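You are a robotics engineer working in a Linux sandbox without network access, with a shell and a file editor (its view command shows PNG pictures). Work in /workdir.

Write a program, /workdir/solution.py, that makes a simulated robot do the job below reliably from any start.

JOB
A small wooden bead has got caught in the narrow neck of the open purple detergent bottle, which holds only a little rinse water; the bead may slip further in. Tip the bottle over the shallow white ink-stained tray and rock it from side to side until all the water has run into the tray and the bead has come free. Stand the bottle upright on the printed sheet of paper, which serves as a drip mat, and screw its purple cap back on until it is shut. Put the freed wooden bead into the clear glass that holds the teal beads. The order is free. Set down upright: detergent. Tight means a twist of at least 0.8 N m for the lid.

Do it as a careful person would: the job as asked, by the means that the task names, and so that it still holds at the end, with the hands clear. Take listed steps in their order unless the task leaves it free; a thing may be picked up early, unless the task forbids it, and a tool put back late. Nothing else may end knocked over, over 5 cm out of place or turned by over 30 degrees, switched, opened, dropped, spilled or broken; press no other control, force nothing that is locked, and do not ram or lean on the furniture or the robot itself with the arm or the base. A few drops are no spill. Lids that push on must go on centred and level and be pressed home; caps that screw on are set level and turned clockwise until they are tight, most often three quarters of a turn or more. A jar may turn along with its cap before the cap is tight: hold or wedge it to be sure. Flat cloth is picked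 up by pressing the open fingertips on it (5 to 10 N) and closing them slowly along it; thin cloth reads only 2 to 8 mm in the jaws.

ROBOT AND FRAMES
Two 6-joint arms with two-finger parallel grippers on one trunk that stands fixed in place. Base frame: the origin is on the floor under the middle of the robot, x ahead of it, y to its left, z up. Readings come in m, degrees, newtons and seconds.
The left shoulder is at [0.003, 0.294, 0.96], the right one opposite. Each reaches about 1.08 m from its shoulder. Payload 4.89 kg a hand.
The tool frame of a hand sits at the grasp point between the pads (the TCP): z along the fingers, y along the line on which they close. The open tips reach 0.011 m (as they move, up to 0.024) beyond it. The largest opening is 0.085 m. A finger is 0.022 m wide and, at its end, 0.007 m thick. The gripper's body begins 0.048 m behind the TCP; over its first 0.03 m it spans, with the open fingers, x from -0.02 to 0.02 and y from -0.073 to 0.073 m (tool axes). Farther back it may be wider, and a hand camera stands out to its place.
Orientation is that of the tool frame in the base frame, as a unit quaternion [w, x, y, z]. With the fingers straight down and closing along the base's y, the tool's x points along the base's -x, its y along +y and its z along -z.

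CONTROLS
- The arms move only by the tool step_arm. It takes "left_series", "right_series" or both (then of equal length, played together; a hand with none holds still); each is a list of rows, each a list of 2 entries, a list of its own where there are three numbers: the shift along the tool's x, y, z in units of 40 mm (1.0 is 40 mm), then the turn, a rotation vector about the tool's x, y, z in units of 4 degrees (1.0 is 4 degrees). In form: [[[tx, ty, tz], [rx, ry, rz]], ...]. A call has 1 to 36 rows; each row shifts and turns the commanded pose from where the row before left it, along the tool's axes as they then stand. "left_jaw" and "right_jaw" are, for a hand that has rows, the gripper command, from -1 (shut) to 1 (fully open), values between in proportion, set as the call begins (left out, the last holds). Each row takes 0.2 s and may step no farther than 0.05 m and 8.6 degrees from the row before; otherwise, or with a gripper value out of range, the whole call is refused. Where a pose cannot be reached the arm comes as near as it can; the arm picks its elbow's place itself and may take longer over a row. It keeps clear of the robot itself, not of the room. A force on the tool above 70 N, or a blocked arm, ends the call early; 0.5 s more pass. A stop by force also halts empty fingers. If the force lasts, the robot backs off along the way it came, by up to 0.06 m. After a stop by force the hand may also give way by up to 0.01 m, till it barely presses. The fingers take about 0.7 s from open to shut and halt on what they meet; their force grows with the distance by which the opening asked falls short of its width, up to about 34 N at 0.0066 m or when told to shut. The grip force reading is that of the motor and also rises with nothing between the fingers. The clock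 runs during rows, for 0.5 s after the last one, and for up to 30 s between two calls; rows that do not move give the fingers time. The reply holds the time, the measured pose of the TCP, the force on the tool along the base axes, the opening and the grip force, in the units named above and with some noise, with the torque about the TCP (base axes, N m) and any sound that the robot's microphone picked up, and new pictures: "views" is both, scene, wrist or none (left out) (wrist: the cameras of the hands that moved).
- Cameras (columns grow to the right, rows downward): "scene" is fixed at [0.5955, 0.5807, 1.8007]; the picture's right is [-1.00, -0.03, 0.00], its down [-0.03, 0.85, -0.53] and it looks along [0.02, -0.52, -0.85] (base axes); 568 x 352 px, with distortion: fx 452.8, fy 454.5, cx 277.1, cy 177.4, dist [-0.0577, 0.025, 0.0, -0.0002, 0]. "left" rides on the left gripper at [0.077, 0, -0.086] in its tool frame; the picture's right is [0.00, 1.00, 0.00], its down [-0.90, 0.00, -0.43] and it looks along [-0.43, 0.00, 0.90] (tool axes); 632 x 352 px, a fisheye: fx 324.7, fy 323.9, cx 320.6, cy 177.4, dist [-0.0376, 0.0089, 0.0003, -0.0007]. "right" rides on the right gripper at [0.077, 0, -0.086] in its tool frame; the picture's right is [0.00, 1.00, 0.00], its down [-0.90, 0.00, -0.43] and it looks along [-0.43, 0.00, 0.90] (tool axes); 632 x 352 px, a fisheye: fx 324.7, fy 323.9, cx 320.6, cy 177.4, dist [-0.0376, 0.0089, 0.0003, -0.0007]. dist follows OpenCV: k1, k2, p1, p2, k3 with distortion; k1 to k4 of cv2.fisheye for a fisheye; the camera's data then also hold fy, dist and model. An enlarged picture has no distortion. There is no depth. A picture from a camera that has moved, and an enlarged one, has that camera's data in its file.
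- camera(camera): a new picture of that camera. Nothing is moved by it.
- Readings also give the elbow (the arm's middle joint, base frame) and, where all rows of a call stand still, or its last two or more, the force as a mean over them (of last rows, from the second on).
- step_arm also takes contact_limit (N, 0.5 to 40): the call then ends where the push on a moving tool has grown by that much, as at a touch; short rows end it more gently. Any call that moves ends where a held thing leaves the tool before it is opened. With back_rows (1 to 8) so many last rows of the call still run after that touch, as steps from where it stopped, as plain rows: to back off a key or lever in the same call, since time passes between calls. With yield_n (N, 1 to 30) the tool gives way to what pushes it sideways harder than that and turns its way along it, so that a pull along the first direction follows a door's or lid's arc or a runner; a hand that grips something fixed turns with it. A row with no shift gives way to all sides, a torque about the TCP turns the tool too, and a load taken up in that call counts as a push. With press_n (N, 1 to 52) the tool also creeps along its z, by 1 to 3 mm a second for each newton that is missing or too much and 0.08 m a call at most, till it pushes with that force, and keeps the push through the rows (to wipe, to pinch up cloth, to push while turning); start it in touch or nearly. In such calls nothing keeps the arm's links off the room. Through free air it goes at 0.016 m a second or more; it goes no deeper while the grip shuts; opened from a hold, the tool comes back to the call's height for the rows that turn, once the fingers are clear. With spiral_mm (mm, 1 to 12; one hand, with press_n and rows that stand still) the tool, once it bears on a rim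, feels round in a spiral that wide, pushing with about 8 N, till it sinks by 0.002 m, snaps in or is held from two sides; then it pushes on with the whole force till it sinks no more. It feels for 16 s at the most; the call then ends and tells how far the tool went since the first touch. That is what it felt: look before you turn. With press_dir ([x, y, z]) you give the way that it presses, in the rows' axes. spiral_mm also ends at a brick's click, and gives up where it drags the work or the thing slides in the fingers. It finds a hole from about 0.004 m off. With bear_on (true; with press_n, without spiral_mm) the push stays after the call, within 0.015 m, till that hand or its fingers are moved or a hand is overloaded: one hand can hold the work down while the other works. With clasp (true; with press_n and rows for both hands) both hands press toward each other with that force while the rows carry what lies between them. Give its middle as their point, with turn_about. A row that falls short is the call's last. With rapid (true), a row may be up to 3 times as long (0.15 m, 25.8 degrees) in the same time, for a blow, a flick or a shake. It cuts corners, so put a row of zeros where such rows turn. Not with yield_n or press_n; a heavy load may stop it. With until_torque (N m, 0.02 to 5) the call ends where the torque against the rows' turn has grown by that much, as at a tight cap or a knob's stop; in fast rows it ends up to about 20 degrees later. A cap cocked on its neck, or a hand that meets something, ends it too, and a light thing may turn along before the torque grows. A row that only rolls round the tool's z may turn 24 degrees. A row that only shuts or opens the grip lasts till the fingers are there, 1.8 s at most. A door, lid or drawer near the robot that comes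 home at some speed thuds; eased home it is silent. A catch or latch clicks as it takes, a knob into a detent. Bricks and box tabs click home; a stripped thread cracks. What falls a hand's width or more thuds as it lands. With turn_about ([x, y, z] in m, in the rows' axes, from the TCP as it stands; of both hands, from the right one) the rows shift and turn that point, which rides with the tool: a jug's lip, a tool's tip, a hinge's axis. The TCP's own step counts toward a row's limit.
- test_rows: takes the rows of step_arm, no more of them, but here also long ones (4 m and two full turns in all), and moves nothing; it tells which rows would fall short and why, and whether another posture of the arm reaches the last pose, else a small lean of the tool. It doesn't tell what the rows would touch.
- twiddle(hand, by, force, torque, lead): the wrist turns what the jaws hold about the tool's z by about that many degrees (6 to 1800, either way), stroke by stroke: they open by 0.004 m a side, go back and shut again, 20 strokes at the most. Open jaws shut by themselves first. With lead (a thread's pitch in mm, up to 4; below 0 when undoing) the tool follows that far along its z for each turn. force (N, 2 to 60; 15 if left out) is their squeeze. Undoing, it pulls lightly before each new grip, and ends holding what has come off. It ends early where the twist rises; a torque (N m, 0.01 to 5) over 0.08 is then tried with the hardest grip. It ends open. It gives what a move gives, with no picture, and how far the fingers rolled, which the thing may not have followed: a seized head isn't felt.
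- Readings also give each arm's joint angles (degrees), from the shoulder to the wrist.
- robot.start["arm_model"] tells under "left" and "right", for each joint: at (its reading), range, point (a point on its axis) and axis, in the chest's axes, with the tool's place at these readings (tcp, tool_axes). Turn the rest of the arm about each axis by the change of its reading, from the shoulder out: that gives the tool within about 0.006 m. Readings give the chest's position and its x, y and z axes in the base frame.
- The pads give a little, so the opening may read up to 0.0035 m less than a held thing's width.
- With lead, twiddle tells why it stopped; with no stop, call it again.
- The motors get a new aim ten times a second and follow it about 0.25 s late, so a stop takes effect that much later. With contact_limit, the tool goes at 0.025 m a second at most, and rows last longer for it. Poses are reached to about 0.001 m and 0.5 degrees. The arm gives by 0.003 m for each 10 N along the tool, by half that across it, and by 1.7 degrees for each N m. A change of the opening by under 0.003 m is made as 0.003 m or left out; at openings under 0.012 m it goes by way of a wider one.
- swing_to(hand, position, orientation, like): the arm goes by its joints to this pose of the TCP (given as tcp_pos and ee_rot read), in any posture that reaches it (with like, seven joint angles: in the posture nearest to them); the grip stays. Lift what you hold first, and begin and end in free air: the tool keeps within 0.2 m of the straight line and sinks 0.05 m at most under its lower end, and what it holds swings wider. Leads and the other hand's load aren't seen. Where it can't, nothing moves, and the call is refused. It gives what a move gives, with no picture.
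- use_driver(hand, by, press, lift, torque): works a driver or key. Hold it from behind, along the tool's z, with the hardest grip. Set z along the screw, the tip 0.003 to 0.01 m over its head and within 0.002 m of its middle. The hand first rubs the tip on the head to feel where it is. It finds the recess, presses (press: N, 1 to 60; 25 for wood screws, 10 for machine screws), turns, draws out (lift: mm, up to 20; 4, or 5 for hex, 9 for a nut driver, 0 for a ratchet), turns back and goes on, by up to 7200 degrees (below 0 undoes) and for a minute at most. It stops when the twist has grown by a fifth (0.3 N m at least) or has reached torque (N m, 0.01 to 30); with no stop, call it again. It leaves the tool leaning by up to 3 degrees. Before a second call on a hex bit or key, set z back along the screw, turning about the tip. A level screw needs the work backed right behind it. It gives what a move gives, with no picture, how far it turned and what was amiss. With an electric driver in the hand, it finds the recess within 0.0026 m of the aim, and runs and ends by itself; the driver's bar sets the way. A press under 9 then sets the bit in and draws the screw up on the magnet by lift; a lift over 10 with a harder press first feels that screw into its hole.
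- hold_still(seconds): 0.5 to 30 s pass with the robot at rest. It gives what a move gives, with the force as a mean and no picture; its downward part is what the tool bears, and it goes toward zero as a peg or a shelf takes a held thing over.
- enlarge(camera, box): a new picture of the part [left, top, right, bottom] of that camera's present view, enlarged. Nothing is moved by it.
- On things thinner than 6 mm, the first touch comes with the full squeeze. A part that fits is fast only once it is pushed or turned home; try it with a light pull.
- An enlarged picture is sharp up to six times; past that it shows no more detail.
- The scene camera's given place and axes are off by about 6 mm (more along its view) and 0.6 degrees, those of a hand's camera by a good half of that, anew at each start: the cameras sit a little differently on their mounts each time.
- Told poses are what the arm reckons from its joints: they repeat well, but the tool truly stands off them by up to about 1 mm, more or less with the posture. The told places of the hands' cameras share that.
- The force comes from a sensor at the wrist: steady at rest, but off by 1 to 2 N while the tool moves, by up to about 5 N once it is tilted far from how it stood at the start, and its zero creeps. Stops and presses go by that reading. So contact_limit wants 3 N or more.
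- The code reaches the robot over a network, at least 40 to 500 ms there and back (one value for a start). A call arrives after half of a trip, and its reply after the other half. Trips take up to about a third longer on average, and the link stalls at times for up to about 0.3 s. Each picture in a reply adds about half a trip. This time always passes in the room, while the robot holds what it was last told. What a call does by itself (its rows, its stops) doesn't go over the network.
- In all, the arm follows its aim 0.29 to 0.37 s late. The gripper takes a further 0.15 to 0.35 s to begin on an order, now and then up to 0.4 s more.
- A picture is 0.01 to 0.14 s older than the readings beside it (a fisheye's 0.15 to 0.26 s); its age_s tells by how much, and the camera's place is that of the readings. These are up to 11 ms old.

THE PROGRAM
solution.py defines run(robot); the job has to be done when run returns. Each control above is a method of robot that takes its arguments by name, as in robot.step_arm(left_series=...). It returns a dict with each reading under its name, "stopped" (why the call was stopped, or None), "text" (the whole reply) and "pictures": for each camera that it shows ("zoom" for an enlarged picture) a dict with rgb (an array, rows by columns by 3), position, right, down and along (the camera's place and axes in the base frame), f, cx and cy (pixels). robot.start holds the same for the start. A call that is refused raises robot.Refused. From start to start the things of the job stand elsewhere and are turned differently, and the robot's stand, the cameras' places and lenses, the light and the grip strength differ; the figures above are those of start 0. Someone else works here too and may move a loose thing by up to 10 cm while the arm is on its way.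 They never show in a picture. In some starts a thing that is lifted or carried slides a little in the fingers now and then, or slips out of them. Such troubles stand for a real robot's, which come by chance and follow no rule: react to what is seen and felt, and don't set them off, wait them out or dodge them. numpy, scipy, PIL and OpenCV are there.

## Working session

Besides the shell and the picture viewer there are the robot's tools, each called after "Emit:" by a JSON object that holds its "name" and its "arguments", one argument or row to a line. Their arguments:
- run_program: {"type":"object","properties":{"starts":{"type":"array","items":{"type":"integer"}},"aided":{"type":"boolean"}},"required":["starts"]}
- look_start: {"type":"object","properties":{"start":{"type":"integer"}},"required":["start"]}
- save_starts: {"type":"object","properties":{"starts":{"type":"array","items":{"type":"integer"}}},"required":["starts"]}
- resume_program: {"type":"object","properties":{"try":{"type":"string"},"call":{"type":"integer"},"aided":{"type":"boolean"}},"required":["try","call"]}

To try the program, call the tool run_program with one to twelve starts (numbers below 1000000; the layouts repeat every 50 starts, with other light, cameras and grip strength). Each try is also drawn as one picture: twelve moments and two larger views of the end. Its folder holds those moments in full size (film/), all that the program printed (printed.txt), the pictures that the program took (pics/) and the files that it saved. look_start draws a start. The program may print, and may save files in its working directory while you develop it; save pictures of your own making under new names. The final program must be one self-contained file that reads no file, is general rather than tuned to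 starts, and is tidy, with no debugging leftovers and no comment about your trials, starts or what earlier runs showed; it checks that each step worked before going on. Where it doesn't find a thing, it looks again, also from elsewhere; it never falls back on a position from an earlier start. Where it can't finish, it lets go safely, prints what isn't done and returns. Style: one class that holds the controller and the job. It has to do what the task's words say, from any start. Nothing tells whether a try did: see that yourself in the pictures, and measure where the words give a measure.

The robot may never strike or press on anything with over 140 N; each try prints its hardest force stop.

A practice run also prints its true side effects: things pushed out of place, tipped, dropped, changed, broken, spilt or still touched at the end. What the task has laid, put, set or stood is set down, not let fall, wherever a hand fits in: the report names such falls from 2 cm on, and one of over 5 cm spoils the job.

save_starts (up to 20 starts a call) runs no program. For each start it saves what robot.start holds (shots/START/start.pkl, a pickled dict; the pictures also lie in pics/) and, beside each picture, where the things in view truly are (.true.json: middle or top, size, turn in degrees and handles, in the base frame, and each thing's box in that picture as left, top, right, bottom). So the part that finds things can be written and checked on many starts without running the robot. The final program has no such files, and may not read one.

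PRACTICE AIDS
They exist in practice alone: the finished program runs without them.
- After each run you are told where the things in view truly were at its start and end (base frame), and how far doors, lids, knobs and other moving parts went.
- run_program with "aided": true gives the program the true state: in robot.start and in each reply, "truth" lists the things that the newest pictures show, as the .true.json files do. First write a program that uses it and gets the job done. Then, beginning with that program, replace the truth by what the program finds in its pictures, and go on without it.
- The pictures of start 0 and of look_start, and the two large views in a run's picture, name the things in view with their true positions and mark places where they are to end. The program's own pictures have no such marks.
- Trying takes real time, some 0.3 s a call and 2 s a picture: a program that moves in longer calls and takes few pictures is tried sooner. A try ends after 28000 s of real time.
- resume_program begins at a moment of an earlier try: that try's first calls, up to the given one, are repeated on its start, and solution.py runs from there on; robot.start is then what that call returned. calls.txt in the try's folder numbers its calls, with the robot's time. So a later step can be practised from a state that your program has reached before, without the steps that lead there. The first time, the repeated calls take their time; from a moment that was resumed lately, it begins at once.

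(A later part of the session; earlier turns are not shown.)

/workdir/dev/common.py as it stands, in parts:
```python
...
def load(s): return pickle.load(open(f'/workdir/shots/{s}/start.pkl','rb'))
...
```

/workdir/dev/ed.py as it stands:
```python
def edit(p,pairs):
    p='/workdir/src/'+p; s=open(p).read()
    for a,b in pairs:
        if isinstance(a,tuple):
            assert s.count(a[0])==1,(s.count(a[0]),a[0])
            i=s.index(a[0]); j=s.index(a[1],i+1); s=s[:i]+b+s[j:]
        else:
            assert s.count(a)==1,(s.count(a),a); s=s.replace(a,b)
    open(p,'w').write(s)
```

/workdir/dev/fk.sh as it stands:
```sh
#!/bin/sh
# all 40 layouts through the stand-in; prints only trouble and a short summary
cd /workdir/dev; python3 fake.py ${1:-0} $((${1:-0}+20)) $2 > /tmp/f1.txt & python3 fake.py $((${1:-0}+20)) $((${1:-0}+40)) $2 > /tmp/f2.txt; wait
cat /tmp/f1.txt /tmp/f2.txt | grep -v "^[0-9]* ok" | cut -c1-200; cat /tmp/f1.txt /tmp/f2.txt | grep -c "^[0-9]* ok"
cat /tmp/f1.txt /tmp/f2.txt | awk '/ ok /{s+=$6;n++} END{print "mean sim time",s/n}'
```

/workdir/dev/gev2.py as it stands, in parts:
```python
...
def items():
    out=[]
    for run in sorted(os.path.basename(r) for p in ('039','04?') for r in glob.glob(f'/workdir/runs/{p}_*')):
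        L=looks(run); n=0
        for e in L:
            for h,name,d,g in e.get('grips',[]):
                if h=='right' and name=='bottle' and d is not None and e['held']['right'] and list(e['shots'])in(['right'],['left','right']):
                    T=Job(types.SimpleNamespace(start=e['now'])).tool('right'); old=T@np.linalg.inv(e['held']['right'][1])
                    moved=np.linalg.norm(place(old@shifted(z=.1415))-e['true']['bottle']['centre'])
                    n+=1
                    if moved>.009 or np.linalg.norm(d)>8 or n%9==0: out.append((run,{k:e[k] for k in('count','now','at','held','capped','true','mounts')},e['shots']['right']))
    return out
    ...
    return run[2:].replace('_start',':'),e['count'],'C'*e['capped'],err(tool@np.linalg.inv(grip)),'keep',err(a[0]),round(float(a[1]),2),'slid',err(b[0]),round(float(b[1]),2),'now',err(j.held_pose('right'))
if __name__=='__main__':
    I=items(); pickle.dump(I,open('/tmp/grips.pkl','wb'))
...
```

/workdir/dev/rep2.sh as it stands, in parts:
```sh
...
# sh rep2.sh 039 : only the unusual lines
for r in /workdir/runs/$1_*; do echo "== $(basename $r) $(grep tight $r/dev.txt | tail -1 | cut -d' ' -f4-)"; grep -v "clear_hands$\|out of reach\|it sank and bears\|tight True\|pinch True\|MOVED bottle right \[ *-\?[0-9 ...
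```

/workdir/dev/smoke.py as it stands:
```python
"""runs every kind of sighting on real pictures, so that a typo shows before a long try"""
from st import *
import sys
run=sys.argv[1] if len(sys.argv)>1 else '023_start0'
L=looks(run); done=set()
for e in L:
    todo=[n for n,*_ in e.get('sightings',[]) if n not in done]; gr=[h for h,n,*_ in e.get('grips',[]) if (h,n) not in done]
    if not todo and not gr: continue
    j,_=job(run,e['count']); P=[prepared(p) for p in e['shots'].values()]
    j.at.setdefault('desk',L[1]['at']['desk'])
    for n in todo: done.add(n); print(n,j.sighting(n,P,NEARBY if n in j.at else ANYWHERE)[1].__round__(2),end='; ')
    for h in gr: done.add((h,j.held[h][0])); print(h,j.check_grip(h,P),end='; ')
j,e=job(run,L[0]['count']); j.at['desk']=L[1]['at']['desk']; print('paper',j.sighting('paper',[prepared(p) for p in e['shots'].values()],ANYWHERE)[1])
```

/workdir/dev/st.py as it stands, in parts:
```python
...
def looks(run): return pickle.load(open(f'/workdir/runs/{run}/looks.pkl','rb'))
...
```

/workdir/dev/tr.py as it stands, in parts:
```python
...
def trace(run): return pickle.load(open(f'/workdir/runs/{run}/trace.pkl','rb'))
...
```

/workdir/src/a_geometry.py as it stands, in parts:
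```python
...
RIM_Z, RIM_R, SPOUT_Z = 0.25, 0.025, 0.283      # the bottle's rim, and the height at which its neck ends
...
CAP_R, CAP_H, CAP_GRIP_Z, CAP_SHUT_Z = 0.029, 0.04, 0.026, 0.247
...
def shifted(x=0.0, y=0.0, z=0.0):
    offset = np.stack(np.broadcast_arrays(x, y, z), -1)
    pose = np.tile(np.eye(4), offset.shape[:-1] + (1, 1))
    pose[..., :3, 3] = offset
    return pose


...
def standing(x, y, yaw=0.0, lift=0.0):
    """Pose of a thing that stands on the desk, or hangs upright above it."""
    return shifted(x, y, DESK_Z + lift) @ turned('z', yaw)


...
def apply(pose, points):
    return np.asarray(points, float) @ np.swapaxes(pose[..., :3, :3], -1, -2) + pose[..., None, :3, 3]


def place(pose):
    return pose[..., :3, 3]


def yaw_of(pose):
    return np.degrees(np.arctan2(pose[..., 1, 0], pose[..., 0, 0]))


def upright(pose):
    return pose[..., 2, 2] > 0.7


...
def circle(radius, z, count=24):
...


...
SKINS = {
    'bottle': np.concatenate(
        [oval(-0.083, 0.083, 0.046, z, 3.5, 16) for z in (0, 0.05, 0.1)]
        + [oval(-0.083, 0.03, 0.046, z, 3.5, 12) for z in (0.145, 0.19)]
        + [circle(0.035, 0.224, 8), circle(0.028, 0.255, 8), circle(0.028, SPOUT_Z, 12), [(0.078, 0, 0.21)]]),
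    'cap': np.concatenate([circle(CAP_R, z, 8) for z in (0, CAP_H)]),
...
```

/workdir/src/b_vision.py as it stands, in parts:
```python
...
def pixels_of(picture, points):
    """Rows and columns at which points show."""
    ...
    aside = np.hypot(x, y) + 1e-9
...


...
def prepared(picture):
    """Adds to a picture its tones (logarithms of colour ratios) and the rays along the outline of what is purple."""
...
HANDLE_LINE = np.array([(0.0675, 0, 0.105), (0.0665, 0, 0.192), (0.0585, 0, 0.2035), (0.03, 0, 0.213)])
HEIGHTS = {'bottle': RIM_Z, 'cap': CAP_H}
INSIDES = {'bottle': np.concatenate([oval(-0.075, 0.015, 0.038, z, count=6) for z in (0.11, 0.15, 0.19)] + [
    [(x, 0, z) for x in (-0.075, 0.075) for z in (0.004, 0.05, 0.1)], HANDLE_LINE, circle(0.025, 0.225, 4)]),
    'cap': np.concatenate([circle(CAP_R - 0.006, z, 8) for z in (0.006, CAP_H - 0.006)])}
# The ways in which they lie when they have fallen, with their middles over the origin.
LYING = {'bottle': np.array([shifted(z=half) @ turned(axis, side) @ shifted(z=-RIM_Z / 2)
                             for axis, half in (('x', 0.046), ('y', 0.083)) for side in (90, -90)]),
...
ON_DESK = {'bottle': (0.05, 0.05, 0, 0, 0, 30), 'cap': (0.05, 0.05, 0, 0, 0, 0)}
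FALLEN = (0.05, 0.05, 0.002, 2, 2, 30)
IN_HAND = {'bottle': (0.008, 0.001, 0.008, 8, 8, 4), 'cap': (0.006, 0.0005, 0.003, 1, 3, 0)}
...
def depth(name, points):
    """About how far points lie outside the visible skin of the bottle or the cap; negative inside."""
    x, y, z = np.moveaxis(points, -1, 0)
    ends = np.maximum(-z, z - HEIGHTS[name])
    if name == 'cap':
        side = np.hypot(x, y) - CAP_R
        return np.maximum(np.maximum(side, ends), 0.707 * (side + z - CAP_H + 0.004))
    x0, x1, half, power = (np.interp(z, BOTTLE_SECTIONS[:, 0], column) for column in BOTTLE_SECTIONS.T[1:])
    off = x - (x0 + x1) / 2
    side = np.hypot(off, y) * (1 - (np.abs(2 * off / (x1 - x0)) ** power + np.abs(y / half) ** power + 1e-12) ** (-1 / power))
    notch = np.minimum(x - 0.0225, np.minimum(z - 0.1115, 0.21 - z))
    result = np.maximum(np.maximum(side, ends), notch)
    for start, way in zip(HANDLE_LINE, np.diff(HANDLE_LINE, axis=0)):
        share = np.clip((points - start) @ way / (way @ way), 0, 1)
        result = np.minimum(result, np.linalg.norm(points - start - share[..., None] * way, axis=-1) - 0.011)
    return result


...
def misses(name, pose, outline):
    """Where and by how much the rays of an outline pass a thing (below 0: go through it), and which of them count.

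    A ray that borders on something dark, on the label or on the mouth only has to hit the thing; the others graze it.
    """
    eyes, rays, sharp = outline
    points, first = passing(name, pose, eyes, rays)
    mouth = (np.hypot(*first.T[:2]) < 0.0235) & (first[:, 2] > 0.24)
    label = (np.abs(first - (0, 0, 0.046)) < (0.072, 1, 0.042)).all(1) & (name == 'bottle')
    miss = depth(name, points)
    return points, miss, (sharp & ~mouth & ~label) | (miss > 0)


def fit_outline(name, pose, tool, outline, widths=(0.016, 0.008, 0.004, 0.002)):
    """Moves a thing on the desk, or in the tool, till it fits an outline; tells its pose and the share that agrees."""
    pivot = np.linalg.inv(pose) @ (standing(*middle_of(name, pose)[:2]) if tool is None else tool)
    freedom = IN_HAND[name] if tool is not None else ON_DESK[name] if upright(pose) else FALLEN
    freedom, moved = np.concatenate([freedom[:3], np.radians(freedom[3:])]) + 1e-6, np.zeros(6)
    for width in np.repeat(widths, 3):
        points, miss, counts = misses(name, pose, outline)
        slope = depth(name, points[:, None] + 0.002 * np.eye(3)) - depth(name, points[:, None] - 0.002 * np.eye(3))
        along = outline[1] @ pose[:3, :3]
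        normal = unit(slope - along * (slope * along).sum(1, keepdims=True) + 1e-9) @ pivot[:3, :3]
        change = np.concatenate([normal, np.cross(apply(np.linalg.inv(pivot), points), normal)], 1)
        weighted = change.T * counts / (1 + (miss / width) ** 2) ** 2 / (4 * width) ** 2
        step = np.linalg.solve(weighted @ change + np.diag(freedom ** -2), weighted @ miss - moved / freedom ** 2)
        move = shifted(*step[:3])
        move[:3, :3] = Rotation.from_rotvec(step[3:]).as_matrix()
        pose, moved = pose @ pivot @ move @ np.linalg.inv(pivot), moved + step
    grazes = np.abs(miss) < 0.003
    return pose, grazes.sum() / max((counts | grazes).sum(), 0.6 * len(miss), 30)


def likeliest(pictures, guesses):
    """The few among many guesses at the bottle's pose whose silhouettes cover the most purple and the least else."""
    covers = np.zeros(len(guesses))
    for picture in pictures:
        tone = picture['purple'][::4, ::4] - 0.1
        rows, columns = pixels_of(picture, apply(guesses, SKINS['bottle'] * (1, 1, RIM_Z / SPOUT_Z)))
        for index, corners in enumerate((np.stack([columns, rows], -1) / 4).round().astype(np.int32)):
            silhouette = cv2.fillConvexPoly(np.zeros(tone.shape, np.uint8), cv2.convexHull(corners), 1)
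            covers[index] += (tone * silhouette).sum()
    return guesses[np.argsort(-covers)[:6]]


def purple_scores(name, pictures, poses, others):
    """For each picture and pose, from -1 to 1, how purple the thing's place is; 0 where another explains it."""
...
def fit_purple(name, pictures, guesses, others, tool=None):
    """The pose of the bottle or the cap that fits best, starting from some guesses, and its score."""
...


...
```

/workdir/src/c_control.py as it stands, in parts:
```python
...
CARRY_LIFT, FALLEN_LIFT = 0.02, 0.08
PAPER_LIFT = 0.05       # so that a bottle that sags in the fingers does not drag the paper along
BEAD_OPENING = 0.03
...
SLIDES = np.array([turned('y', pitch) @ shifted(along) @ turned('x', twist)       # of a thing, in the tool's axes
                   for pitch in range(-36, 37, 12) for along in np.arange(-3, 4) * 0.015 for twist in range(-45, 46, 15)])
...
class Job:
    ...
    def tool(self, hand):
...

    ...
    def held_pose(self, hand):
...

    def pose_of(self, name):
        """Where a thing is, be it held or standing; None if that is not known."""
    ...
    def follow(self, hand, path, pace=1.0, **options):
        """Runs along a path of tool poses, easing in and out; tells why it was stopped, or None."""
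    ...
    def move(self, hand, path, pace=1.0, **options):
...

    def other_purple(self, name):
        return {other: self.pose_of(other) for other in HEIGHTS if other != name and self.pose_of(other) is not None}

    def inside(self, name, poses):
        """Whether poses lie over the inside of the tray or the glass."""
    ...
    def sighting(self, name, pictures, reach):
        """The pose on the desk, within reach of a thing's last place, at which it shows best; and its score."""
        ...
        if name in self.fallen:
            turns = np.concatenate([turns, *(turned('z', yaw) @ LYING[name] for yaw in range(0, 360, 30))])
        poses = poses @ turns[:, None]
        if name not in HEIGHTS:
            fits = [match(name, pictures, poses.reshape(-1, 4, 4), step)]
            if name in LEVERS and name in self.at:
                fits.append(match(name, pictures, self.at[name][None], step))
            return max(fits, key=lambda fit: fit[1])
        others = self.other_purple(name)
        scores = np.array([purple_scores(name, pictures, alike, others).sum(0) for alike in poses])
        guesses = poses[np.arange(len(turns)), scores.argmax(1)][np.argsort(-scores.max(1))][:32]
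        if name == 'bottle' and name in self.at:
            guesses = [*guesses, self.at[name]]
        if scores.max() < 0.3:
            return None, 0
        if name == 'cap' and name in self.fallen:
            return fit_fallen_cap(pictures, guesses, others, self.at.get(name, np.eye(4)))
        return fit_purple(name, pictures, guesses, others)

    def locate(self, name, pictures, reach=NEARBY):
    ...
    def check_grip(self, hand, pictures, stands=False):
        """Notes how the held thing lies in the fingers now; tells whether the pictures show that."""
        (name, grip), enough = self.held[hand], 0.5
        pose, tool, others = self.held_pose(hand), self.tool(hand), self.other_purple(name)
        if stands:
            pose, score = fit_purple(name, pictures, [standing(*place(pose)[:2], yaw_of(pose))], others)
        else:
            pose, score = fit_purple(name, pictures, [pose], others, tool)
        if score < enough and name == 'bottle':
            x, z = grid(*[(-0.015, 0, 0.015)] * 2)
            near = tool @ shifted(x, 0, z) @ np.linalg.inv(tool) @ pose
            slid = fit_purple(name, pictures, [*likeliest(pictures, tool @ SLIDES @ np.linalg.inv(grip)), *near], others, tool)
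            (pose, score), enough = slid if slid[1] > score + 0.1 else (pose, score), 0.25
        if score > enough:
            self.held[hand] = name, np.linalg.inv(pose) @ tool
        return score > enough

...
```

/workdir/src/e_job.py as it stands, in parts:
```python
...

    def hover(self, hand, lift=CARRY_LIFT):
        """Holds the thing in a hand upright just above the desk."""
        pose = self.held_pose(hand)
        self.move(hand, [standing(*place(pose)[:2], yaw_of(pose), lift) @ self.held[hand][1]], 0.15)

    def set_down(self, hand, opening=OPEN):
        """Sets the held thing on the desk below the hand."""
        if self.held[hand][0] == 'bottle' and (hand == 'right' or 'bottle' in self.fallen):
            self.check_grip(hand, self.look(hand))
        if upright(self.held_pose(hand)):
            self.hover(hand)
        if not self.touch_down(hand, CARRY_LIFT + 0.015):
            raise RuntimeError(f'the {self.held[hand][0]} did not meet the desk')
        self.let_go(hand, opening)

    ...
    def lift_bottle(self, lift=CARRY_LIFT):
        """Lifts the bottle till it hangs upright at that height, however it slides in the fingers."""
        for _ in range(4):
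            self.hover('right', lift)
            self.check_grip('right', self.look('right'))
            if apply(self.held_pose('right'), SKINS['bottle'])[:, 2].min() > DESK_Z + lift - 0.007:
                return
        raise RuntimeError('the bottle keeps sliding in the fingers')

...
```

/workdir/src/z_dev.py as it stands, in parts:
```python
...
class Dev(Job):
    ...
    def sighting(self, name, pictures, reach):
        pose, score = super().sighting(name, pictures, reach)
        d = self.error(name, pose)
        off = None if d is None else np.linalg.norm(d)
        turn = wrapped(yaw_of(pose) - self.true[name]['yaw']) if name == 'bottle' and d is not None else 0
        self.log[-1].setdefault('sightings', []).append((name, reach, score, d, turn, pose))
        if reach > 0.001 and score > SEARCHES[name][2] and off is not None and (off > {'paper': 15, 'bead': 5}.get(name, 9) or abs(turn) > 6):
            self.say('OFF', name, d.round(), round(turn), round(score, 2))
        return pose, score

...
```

View /workdir/runs/043_start111/film.png

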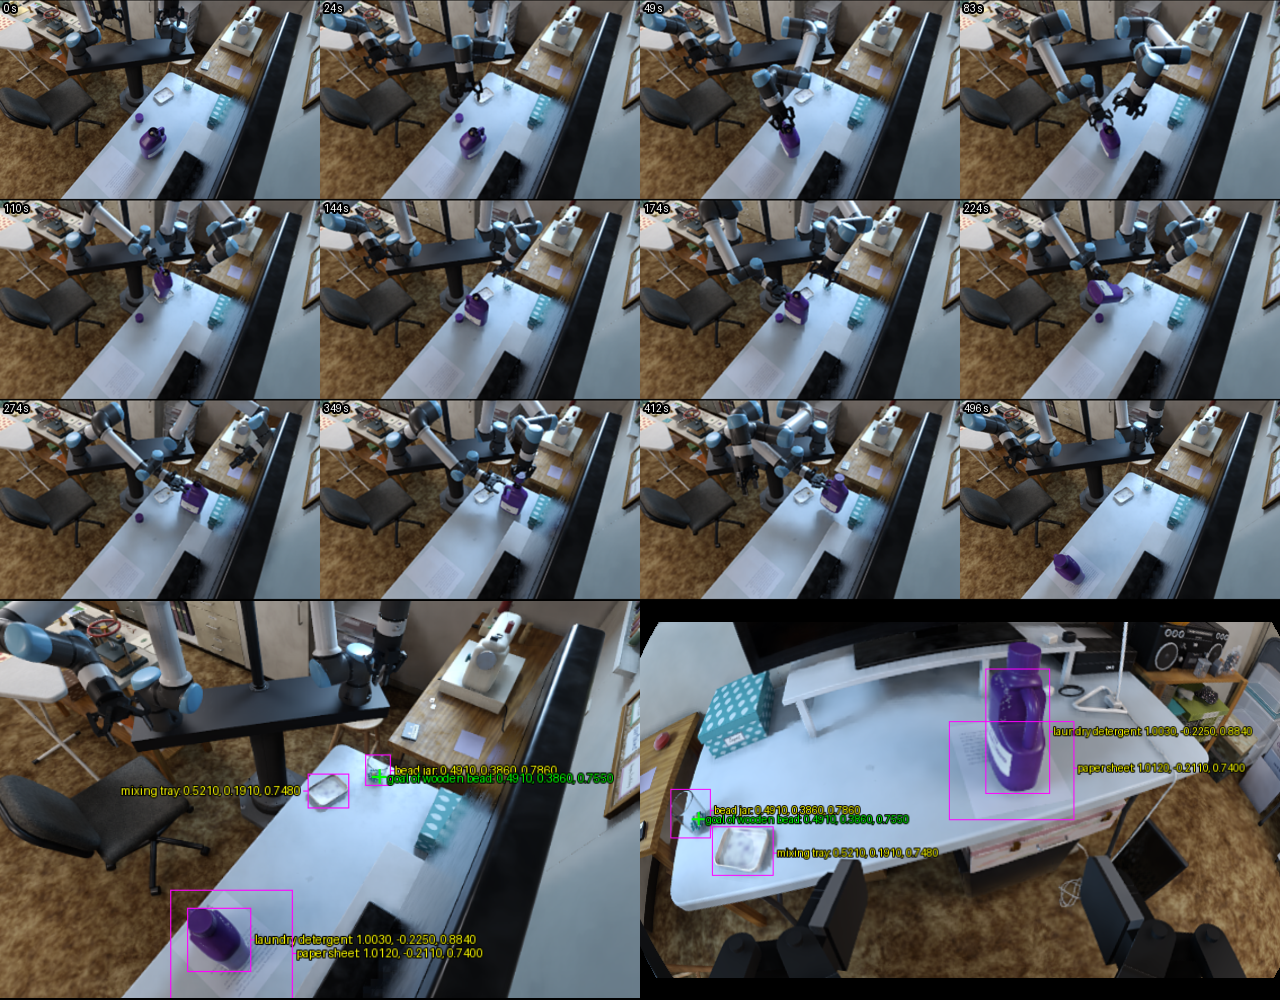

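```bash
cd /workdir/dev; cat > bz.py <<'E'
import pickle,glob,sys,numpy as np,os
for r in sorted(glob.glob('/workdir/runs/04[0-9]_*')+glob.glob('/workdir/runs/039_*')):
    try: t=pickle.load(open(r+'/trace.pkl','rb'))
    except Exception: continue
    out=[]
    for i,x in enumerate(t):
        if x['where']=='move_bead/touch_down':
            bz=lambda y:[b['centre'][2] for b in y['now'].get('truth') or [] if b['name']=='wooden bead']
            g=[b for b in x['now'].get('truth') or [] if b['name']=='bead jar']
            tcp=x['now']['left_tcp_pos']
            out.append((tcp[2],bz(t[i+1]),bz(t[i+3]),(x['now']['stopped'] or '')[:30],x['now']['left_force'],x['now']['left_grip_width'],np.round((np.array(tcp)-g[0]['centre'])[:2]*1000).tolist() if g else None))
    print(os.path.basename(r),*out)
E
python3 bz.py
```

```text
039_start105 (0.8121, [0.796], [0.766], 'stopped in row 17 (left hand):', [0.2, 0.0, 1.0], 0.0176, [-0.0, -0.0])
039_start106 (0.8123, [0.797], [0.766], 'stopped in row 17 (left hand):', [0.1, 0.8, 1.0], 0.0182, [0.0, 0.0])
039_start108 (0.8115, [0.8], [0.765], 'stopped in row 18 (left hand):', [-0.2, -0.4, -0.1], 0.0176, [-2.0, 1.0])
039_start109 (0.8117, [0.796], [0.766], 'stopped in row 18 (left hand):', [0.3, 0.0, -0.4], 0.0189, [-2.0, -0.0])
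039_start110 (0.8117, [0.796], [0.766], 'stopped in row 17 (left hand):', [-0.3, -0.1, 0.3], 0.018, [1.0, -1.0])
039_start114 (0.8117, [0.797], [0.766], 'stopped in row 17 (left hand):', [-0.7, 0.2, 1.4], 0.018, [-0.0, 1.0])
039_start115
039_start117
039_start118
039_start120 (0.8115, [0.795], [0.767], 'stopped in row 18 (left hand):', [-0.1, 0.0, 0.0], 0.0181, [-2.0, 0.0])
039_start122 (0.8114, [0.797], [0.767], 'stopped in row 17 (left hand):', [0.1, 0.0, 1.2], 0.0173, [-1.0, 2.0])
039_start123 (0.8123, [0.797], [0.767], 'stopped in row 17 (left hand):', [-0.1, 0.7, 1.1], 0.0192, [0.0, -1.0])
041_start106 (0.8127, [0.798], [0.767], 'stopped in row 18 (left hand):', [-0.5, 1.0, 0.7], 0.0179, [2.0, 1.0])
041_start115 (0.8121, [0.798], [0.766], 'stopped in row 17 (left hand):', [0.0, 0.2, -0.3], 0.0185, [-1.0, 1.0])
041_start117 (0.8116, [0.792], [0.765], 'stopped in row 17 (left hand):', [-0.6, 0.2, 0.7], 0.017, [-1.0, 1.0])
041_start118 (0.8112, [0.797], [0.766], 'stopped in row 18 (left hand):', [-0.5, -0.2, 1.0], 0.0176, [0.0, 2.0])
041_start120 (0.8117, [0.796], [0.766], 'stopped in row 17 (left hand):', [1.0, -0.1, 1.2], 0.016, [-3.0, 0.0])
041_start124 (0.8118, [0.797], [0.767], 'stopped in row 19 (left hand):', [-0.4, -1.7, -0.6], 0.018, [-1.0, 2.0])
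041_start125 (0.8114, [0.798], [0.767], 'stopped in row 18 (left hand):', [0.0, -0.4, 0.8], 0.0183, [-1.0, -1.0])
041_start126 (0.8122, [0.796], [0.768], 'stopped in row 17 (left hand):', [0.4, 0.8, 0.8], 0.0175, [2.0, -1.0])
041_start127 (0.8115, [0.796], [0.766], 'stopped in row 18 (left hand):', [1.2, 0.7, 1.6], 0.0177, [-2.0, 2.0])
041_start128 (0.8116, [0.797], [0.766], 'stopped in row 18 (left hand):', [-0.2, 0.3, 1.3], 0.0184, [-1.0, 1.0])
041_start129 (0.8117, [0.796], [0.766], 'stopped in row 18 (left hand):', [0.1, -0.5, 0.4], 0.0179, [-2.0, 1.0])
041_start6 (0.8123, [0.798], [0.767], 'stopped in row 18 (left hand):', [0.3, 0.5, 1.0], 0.0183, [-1.0, 0.0])
042_start100 (0.8115, [0.797], [0.766], 'stopped in row 18 (left hand):', [-0.3, 0.2, 0.6], 0.0159, [0.0, 1.0])
042_start127 (0.8117, [0.802], [0.766], 'stopped in row 18 (left hand):', [0.5, -0.2, 0.4], 0.018, [-1.0, 0.0])
042_start130
042_start131 (0.812, [0.797], [0.766], 'stopped in row 17 (left hand):', [0.5, -0.5, 0.5], 0.0178, [1.0, 1.0])
042_start132 (0.8125, [0.798], [0.767], 'stopped in row 17 (left hand):', [0.0, -0.4, 0.8], 0.0191, [-1.0, -1.0])
042_start133 (0.8121, [0.797], [0.766], 'stopped in row 17 (left hand):', [-0.1, 0.0, 0.4], 0.0187, [1.0, -3.0])
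042_start134 (0.8119, [0.797], [0.767], 'stopped in row 17 (left hand):', [-0.2, -1.1, 0.9], 0.0187, [-1.0, 0.0])
042_start135 (0.8117, [0.798], [0.766], 'stopped in row 17 (left hand):', [0.0, -0.4, 0.2], 0.0192, [-3.0, 1.0])
042_start136 (0.8118, [0.796], [0.767], 'stopped in row 18 (left hand):', [-0.6, -0.3, 0.1], 0.0176, [1.0, 0.0])
042_start137 (0.8117, [0.8], [0.765], 'stopped in row 18 (left hand):', [0.0, -1.0, 1.4], 0.0172, [-1.0, 0.0])
042_start138 (0.8115, [0.797], [0.767], 'stopped in row 17 (left hand):', [0.1, 0.3, 0.4], 0.0188, [-3.0, 2.0])
042_start139 (0.8121, [0.796], [0.766], 'stopped in row 17 (left hand):', [-0.2, 0.5, 1.4], 0.0179, [-2.0, -1.0])
043_start101 (0.8115, [0.797], [0.766], 'stopped in row 17 (left hand):', [-0.3, 0.6, 0.6], 0.0192, [-1.0, 0.0])
043_start102 (0.8118, [0.796], [0.766], 'stopped in row 18 (left hand):', [0.1, -0.1, 0.9], 0.0171, [-2.0, 1.0])
043_start103 (0.8114, [0.803], [0.767], 'stopped in row 17 (left hand):', [-0.9, 0.1, 1.2], 0.0159, [-0.0, -0.0])
043_start104 (0.8122, [0.797], [0.766], 'stopped in row 17 (left hand):', [-0.8, 0.6, 0.8], 0.0159, [0.0, 1.0])
043_start107 (0.8124, [0.798], [0.767], 'stopped in row 17 (left hand):', [0.2, -0.3, 0.3], 0.0191, [-1.0, 1.0])
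043_start111 (0.8116, [0.8], [0.767], 'stopped in row 18 (left hand):', [-0.5, -0.3, 0.7], 0.0161, [-2.0, 1.0])
043_start112 (0.8123, [0.796], [0.768], 'stopped in row 17 (left hand):', [0.9, -0.4, 1.1], 0.0172, [-0.0, -2.0])
043_start113 (0.8115, [0.795], [0.767], 'stopped in row 18 (left hand):', [-0.1, 0.0, 0.6], 0.0176, [1.0, 1.0])
043_start116 (0.8121, [0.796], [0.766], 'stopped in row 17 (left hand):', [-0.4, -0.5, 0.2], 0.0179, [0.0, 2.0])
043_start119 (0.8116, [0.796], [0.766], 'stopped in row 18 (left hand):', [-0.2, -0.3, 0.5], 0.0172, [-1.0, -1.0])
043_start121 (0.812, [0.793], [0.767], 'stopped in row 17 (left hand):', [-0.7, 1.0, 0.9], 0.0177, [-1.0, -2.0])
043_start130 (0.8115, [0.797], [0.767], 'stopped in row 18 (left hand):', [-0.7, 0.4, 1.9], 0.0192, [0.0, 1.0])
```

```bash
cd /workdir/runs; grep -H -E "MOVED bottle right|left the tool" 03[3-9]_*/dev.txt 04*/dev.txt | grep -v "touch_down\|hover" | sed 's#/dev.txt##' | cut -c1-170 | awk '{print}' | grep -i -E "paper|left the tool" | head -70
```

```text
035_start1:[142 348s] TEXT take_bead/pinch_bead/pinch_bead/set_jaws ['stopped in row 2 (left hand): the held thing left the tool; the commanded pose is now the measured o
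035_start1:[197 440s] TEXT take_bead/pinch_bead/pinch_bead/set_jaws ['stopped in row 2 (left hand): the held thing left the tool; the commanded pose is now the measured o
035_start16:[124 357s] MOVED bottle right [-4.  3. -1.] tilt 2 and_on_paper/carry_to_paper/carry_to_any
035_start19:[95 246s] TEXT cap_bottle/bring_cap/go_to_any ['heard: thud', 'stopped in row 12 (left hand): the held thing left the tool; the commanded pose is now the meas
035_start21:[124 377s] MOVED bottle right [-6.  2. -1.] tilt 6 and_on_paper/carry_to_paper/carry_to_any
035_start37:[123 358s] MOVED bottle right [-6.  4. -1.] tilt 5 and_on_paper/carry_to_paper/carry_to_any
035_start39:[124 317s] MOVED bottle right [-4.  4. -2.] tilt 3 and_on_paper/carry_to_paper/carry_to_any
039_start109:[119 366s] MOVED bottle right [-9.  0. -2.] tilt 8 and_on_paper/carry_to_paper/carry_to_any
039_start117:[70 189s] TEXT cap_bottle/bring_cap/go_to_any ['heard: thud, thud', 'stopped in row 12 (left hand): the held thing left the tool; the commanded pose is now t
041_start106:[188 489s] MOVED bottle right [-6. -0. -2.] tilt 5 and_on_paper/carry_to_paper/carry_to_any
041_start117:[47 121s] TEXT empty_bottle/pour/tip ['heard: thud', 'stopped in row 13 (right hand): the held thing left the tool; the commanded pose is now the measured on
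041_start124:[63 179s] TEXT empty_bottle/pour/tip ['heard: thud', 'stopped in row 18 (right hand): the held thing left the tool; the commanded pose is now the measured on
041_start126:[123 343s] MOVED bottle right [-5.  3. -2.] tilt 4 and_on_paper/carry_to_paper/carry_to_any
041_start127:[87 225s] TEXT cap_bottle/lift_cap/go_to_any ['heard: thud', 'stopped in row 13 (left hand): the held thing left the tool; the commanded pose is now the meas
041_start127:[294 772s] MOVED bottle right [-11.  -2.  -4.] tilt 9 and_on_paper/carry_to_paper/carry_to_any
042_start127:[18 47s] TEXT _bottle/take_handle/turn_bottle/transfer ['stopped in row 16 (left hand): the held thing left the tool; the commanded pose is now the measured 
042_start127:[106 275s] TEXT cap_bottle/lift_cap ['stopped in row 8 (left hand): the held thing left the tool; the commanded pose is now the measured one']
042_start134:[104 263s] MOVED bottle right [-9. -0. -2.] tilt 8 and_on_paper/carry_to_paper/carry_to_any
042_start136:[71 193s] TEXT cap_bottle/bring_cap/go_to_any ['heard: thud', 'stopped in row 10 (left hand): the held thing left the tool; the commanded pose is now the mea
043_start101:[117 340s] MOVED bottle right [-35.  -3.  -4.] tilt 16 and_on_paper/carry_to_paper/carry_to_any
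043_start111:[152 418s] MOVED bottle right [-9. -0. -2.] tilt 8 and_on_paper/carry_to_paper/carry_to_any
043_start116:[115 297s] MOVED bottle right [-0.  5. -2.] tilt 0 and_on_paper/carry_to_paper/carry_to_any
043_start119:[60 156s] TEXT empty_bottle/pour ['heard: thud', 'stopped in row 14 (right hand): the held thing left the tool; the commanded pose is now the measured one']
043_start119:[196 538s] MOVED bottle right [-5.  3. -1.] tilt 5 and_on_paper/carry_to_paper/carry_to_any
```

```bash
cd /workdir/dev; cat st.py; cat > g101.py <<'E'
from st import *
import cv2
L=looks('043_start101')
e=[x for x in L if x['count']==119][0]
j=Job(types.SimpleNamespace(start=e['now'])); j.at=dict(e['at']); j.held=dict(e['held']); j.capped=e['capped']
P=[prepared(e['shots']['right'])]; grip=j.held['right'][1]; tool=j.tool('right'); others=j.other_purple('bottle')
print(e['true']['bottle'], list(others))
err=lambda p: (1000*(place(p@shifted(z=.1415))-e['true']['bottle']['centre'])).round(),
err=err[0]
tilt=lambda p: round(float(np.degrees(np.arccos(p[2,2]))))
a=fit_purple('bottle',P,[j.held_pose('right')],others,tool); print('keep',err(a[0]),tilt(a[0]),a[1])
G=likeliest(P,tool@SLIDES@np.linalg.inv(grip))
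img=e['shots']['right']['rgb'].copy(); img=cv2.resize(img,None,fx=2,fy=2)
for g in G:
    b=fit_purple('bottle',P,[g],others,tool); print('guess',err(g),tilt(g),'->',err(b[0]),tilt(b[0]),b[1])
for pose,c in ((a[0],(0,255,0)),(b[0],(255,255,0))):
    r,cc=pixels_of(P[0],apply(pose,SKINS['bottle']))
    for y,x in zip(r,cc): cv2.circle(img,(int(2*x),int(2*y)),2,c,-1)
cv2.imwrite('/tmp/a.png',img[...,::-1])
E
python3 g101.py
```

```text
"""rebuild a Job from a logged look"""
import pickle,glob,numpy as np,types
src=''.join(open('/workdir/src/'+f).read() for f in ('a_geometry.py','b_vision.py','c_control.py','e_job.py'))
G={}; exec(compile(src,'sol','exec'),G); globals().update({k:v for k,v in G.items() if not k.startswith('__')})
np.set_printoptions(suppress=True,precision=3,linewidth=190)
def looks(run): return pickle.load(open(f'/workdir/runs/{run}/looks.pkl','rb'))
def job(run,count=None):
    L=looks(run); e=L[-1] if count is None else [e for e in L if e['count']==count][0]
    j=Job(types.SimpleNamespace(start=e['now'])); j.at=dict(e['at']); j.held=dict(e['held']); j.capped=e['capped']; j.mounts=e['mounts']
    for h,n,d,g in e.get('grips',[]): j.held[h]=(n,g)
    return j,e
{'name': 'laundry detergent', 'centre': [1.04, -0.183, 0.895], 'size': [0.165, 0.092, 0.283], 'yaw': -140.0, 'tilt': 16, 'foot_top_z': [0.736, 1.054], 'handles': [[0.996, -0.221, 0.933]]} ['cap']
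keep [ 8.  5. 35.] 2 0.27548209366391185
guess [ 8.  3. 37.] 12 -> [ 9.  6. 37.] 11 0.27089072543618
guess [ 8.  3. 37.] 0 -> [ 8.  5. 35.] 2 0.27548209366391185
guess [11.  6. 37.] 24 -> [10.  7. 36.] 24 0.2892561983471075
guess [ 5.  0. 23.] 12 -> [ 7.  4. 26.] 10 0.3581267217630854
guess [11.  5. 36.] 12 -> [10.  5. 37.] 11 0.22497704315886136
guess [16. 11. 50.] 24 -> [14. 11. 48.] 24 0.23875114784205695
```

View /tmp/a.png

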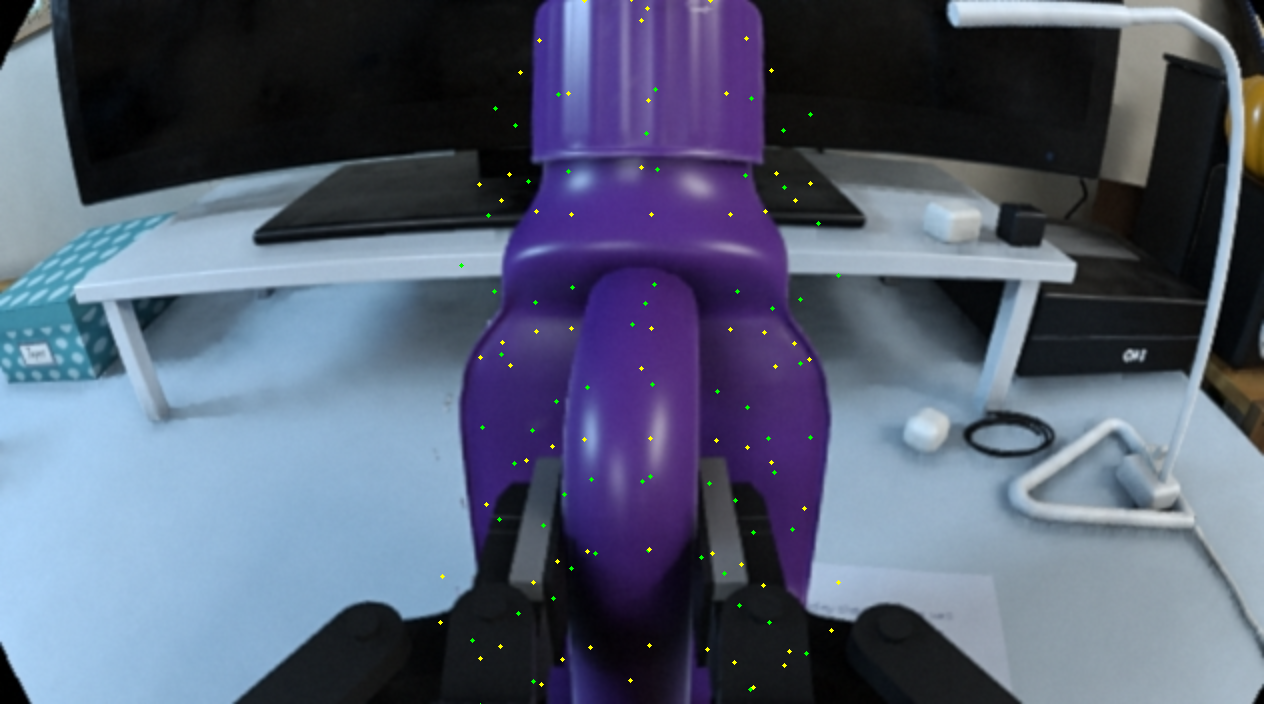

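```bash
cd /workdir/dev; mkdir -p backup/043; cp ../src/*.py backup/043/; python3 - <<'E'
from ed import edit
edit('b_vision.py',[
("HEIGHTS = {'bottle': RIM_Z, 'cap': CAP_H}\n", "HEIGHTS = {'bottle': RIM_Z, 'cap': CAP_H, 'capped': CAP_SHUT_Z + CAP_H}\n"),
("""    'cap': np.concatenate([circle(CAP_R - 0.006, z, 8) for z in (0.006, CAP_H - 0.006)])}
""","""    'cap': np.concatenate([circle(CAP_R - 0.006, z, 8) for z in (0.006, CAP_H - 0.006)])}
INSIDES['capped'] = np.concatenate([INSIDES['bottle'], INSIDES['cap'][::4] + (0, 0, CAP_SHUT_Z)])
"""),
("""    \"\"\"About how far points lie outside the visible skin of the bottle or the cap; negative inside.\"\"\"
""","""    \"\"\"About how far points lie outside the visible skin of the bottle, the cap or both; negative inside.\"\"\"
    if name == 'capped':
        return np.minimum(depth('bottle', points), depth('cap', points - (0, 0, CAP_SHUT_Z)))
"""),
("& (name == 'bottle')\n    miss","& (name != 'cap')\n    miss"),
("""    freedom = IN_HAND[name] if tool is not None else ON_DESK[name] if upright(pose) else FALLEN
""","""    kind = 'cap' if name == 'cap' else 'bottle'
    freedom = IN_HAND[kind] if tool is not None else ON_DESK[kind] if upright(pose) else FALLEN
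"""),
("def likeliest(pictures, guesses):","def likeliest(name, pictures, guesses):"),
("(1, 1, RIM_Z / SPOUT_Z)","(1, 1, HEIGHTS[name] / SPOUT_Z)"),
])
edit('c_control.py',[
("""    def other_purple(self, name):
        return {other: self.pose_of(other) for other in HEIGHTS if other != name and self.pose_of(other) is not None}
""","""    def purple_shapes(self, name):
        \"\"\"The shape in which the bottle or the cap shows, and the pose of the other one if that shows apart.\"\"\"
        other = 'cap' if name == 'bottle' else 'bottle'
        if name == 'bottle' and self.capped:
            return 'capped', {}
        return name, {} if self.pose_of(other) is None else {other: self.pose_of(other)}
"""),
("""        others = self.other_purple(name)
        scores = np.array([purple_scores(name, pictures""","""        shape, others = self.purple_shapes(name)
        scores = np.array([purple_scores(shape, pictures"""),
("        return fit_purple(name, pictures, guesses, others)\n","        return fit_purple(shape, pictures, guesses, others)\n"),
("""        pose, tool, others = self.held_pose(hand), self.tool(hand), self.other_purple(name)
        if stands:
            pose, score = fit_purple(name,""","""        pose, tool, (shape, others) = self.held_pose(hand), self.tool(hand), self.purple_shapes(name)
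        if stands:
            pose, score = fit_purple(shape,"""),
("pose, score = fit_purple(name, pictures, [pose], others, tool)","pose, score = fit_purple(shape, pictures, [pose], others, tool)"),
("""            slid = fit_purple(name, pictures, [*likeliest(pictures, tool @ SLIDES @ np.linalg.inv(grip)), *near], others, tool)
""","""            far = likeliest(shape, pictures, tool @ SLIDES @ np.linalg.inv(grip))
            slid = fit_purple(shape, pictures, [*far, *near], others, tool)
"""),
])
E
grep -n "other_purple\|likeliest" ../src/*.py *.py | cut -c1-140
cat > gev4.py <<'E'
"""capped bottle: in-hand fits and sightings, old log against the present source"""
from st import *
import os,sys
from multiprocessing import Pool
def items():
    out=[]
    for run in sorted(os.path.basename(r) for p in ('039','04?') for r in glob.glob(f'/workdir/runs/{p}_*')):
        try: L=looks(run)
        except Exception: continue
        for e in L:
            if not e['capped']: continue
            for h,name,d,g in e.get('grips',[]):
                if h=='right' and d is not None and e['held']['right'] and list(e['shots'])==['right']:
                    out.append((run,'grip',e,d))
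            for s in e.get('sightings',[]):
                if s[0]=='bottle' and s[3] is not None: out.append((run,'see',e,s))
    return out
def one(it):
    run,kind,e,d=it
    j=Job(types.SimpleNamespace(start=e['now'])); j.at=dict(e['at']); j.held=dict(e['held']); j.capped=e['capped']
    P=[prepared(s) for s in e['shots'].values()]
    err=lambda p: round(1000*np.linalg.norm(place(p@shifted(z=.1415))-e['true']['bottle']['centre']))
    tilt=lambda p: round(float(np.degrees(np.arccos(min(1,p[2,2])))))
    if kind=='grip':
        a=fit_purple('capped',P,[j.held_pose('right')],{},j.tool('right'))
        seen=j.check_grip('right',P)
        return run[2:].replace('_start',':'),e['count'],kind,round(np.linalg.norm(d)),err(j.held_pose('right')),seen,round(float(a[1]),2),'tilt',tilt(j.held_pose('right')),e['true']['bottle']['tilt']
    p,s=j.sighting('bottle',P,d[1])
    return run[2:].replace('_start',':'),e['count'],kind,round(np.linalg.norm(d[3])),err(p),round(float(d[2]),2),round(float(s),2)
if __name__=='__main__':
    I=items()
    with Pool(2) as p: R=p.map(one,I)
    for k in ('grip','see'):
        Q=[r for r in R if r[2]==k]
        for r in Q:
            if max(r[3],r[4])>6 or k=='grip' and abs(r[-1]-r[-2])>4: print(*r)
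        print(k,len(Q),'old',np.mean([r[3] for r in Q]),'new',np.mean([r[4] for r in Q]),'score',np.percentile([r[6] for r in Q],(0,10,50)), np.percentile([r[5]*1. for r in Q],(0,10,50)))
E
export OMP_NUM_THREADS=1 OPENBLAS_NUM_THREADS=1; time python3 gev4.py
```

```text
../src/b_vision.py:227:def likeliest(name, pictures, guesses):
../src/c_control.py:338:            far = likeliest(shape, pictures, tool @ SLIDES @ np.linalg.inv(grip))
g101.py:6:P=[prepared(e['shots']['right'])]; grip=j.held['right'][1]; tool=j.tool('right'); others=j.other_purple('bottle')
g101.py:12:G=likeliest(P,tool@SLIDES@np.linalg.inv(grip))
g6.py:13:    L=likeliest(P,slid)
gev.py:14:    return (seen,*errs(j.held_pose("right"),e["true"]["bottle"]),before[0],time.time()-t,fit_purple("bottle",P,[j.held_pose("right
gev2.py:20:    P=[prepared(shot)]; grip=j.held['right'][1]; tool=j.tool('right'); others=j.other_purple('bottle')
gev2.py:22:    a=fit_purple('bottle',P,[j.held_pose('right')],others,tool); b=fit_purple('bottle',P,likeliest(P,tool@SLIDES@np.linalg.inv(gr
gev3.py:8:    P=[prepared(shot)]; grip=j.held['right'][1]; tool=j.tool('right'); others=j.other_purple('bottle')
9:122 102 grip 7 7 True 0.67 tilt 1 0
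9:122 108 grip 8 8 True 0.66 tilt 0 1
2:131 116 grip 9 9 True 0.65 tilt 3 0
2:131 121 grip 9 9 True 0.69 tilt 1 3
2:136 145 grip 10 8 True 0.54 tilt 4 2
2:136 151 grip 19 6 True 0.43 tilt 2 9
2:139 122 grip 7 7 True 0.68 tilt 1 1
3:101 119 grip 37 3 True 0.26 tilt 16 16
grip 95 old 3.8526315789473684 new 3.305263157894737 score [0.26  0.594 0.68 ] [1. 1. 1.]
see 48 old 1.9583333333333333 new 2.0416666666666665 score [0.64 0.68 0.74] [0.62  0.67  0.735]
real	0m48.794s
user	1m27.848s
sys	0m2.207s
```

```bash
cd /workdir/dev; python3 - <<'E'
from ed import edit
edit('c_control.py',[("PAPER_LIFT = 0.05 ","PAPER_LIFT = 0.08 ")])
edit('e_job.py',[
(('    def hover(self','    def set_down('),'''    def hovering(self, hand, lift=CARRY_LIFT):
        """The tool's pose that holds the thing in a hand upright above the desk."""
        pose = self.held_pose(hand)
        return standing(*place(pose)[:2], yaw_of(pose), lift) @ self.held[hand][1]

'''),
("            self.hover(hand)\n","            self.follow(hand, [self.hovering(hand)], 0.15, contact_limit=8)\n"),
("            self.hover('right', lift)\n","            self.move('right', [self.hovering('right', lift)], 0.15)\n"),
])
E
sed -n 38,58p ../src/e_job.py; grep -n "hover" ../src/*.py fake.py fall.py| cut -c1-120; export OMP_NUM_THREADS=1 OPENBLAS_NUM_THREADS=1; sh fk.sh; cd ..; sh src/dev.sh; cd dev; python3 smoke.py
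```

```text
        self.set_jaws(hand, opening)
        self.move(hand, [self.tool(hand) @ shifted(z=-standoff)], 0.4)

    def hovering(self, hand, lift=CARRY_LIFT):
        """The tool's pose that holds the thing in a hand upright above the desk."""
        pose = self.held_pose(hand)
        return standing(*place(pose)[:2], yaw_of(pose), lift) @ self.held[hand][1]

    def set_down(self, hand, opening=OPEN):
        """Sets the held thing on the desk below the hand."""
        if self.held[hand][0] == 'bottle' and (hand == 'right' or 'bottle' in self.fallen):
            self.check_grip(hand, self.look(hand))
        if upright(self.held_pose(hand)):
            self.follow(hand, [self.hovering(hand)], 0.15, contact_limit=8)
        if not self.touch_down(hand, CARRY_LIFT + 0.015):
            raise RuntimeError(f'the {self.held[hand][0]} did not meet the desk')
        self.let_go(hand, opening)

    def plan_transfer(self, hand, name, spots, costs, width, opening, grips, grip_costs):
        """The cheapest grip and spot with which a hand can move a thing; None if there are none."""
        def room_at(poses, **world):
../src/e_job.py:41:    def hovering(self, hand, lift=CARRY_LIFT):
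../src/e_job.py:51:            self.follow(hand, [self.hovering(hand)], 0.15, contact_limit=8)
../src/e_job.py:144:            self.move('right', [self.hovering('right', lift)], 0.15)
40
mean sim time 319.25
bottle 0.74; cap 0.83; tray 0.55; glass 0.67; right True; bead 0.91; left True; paper 0.6736223
```

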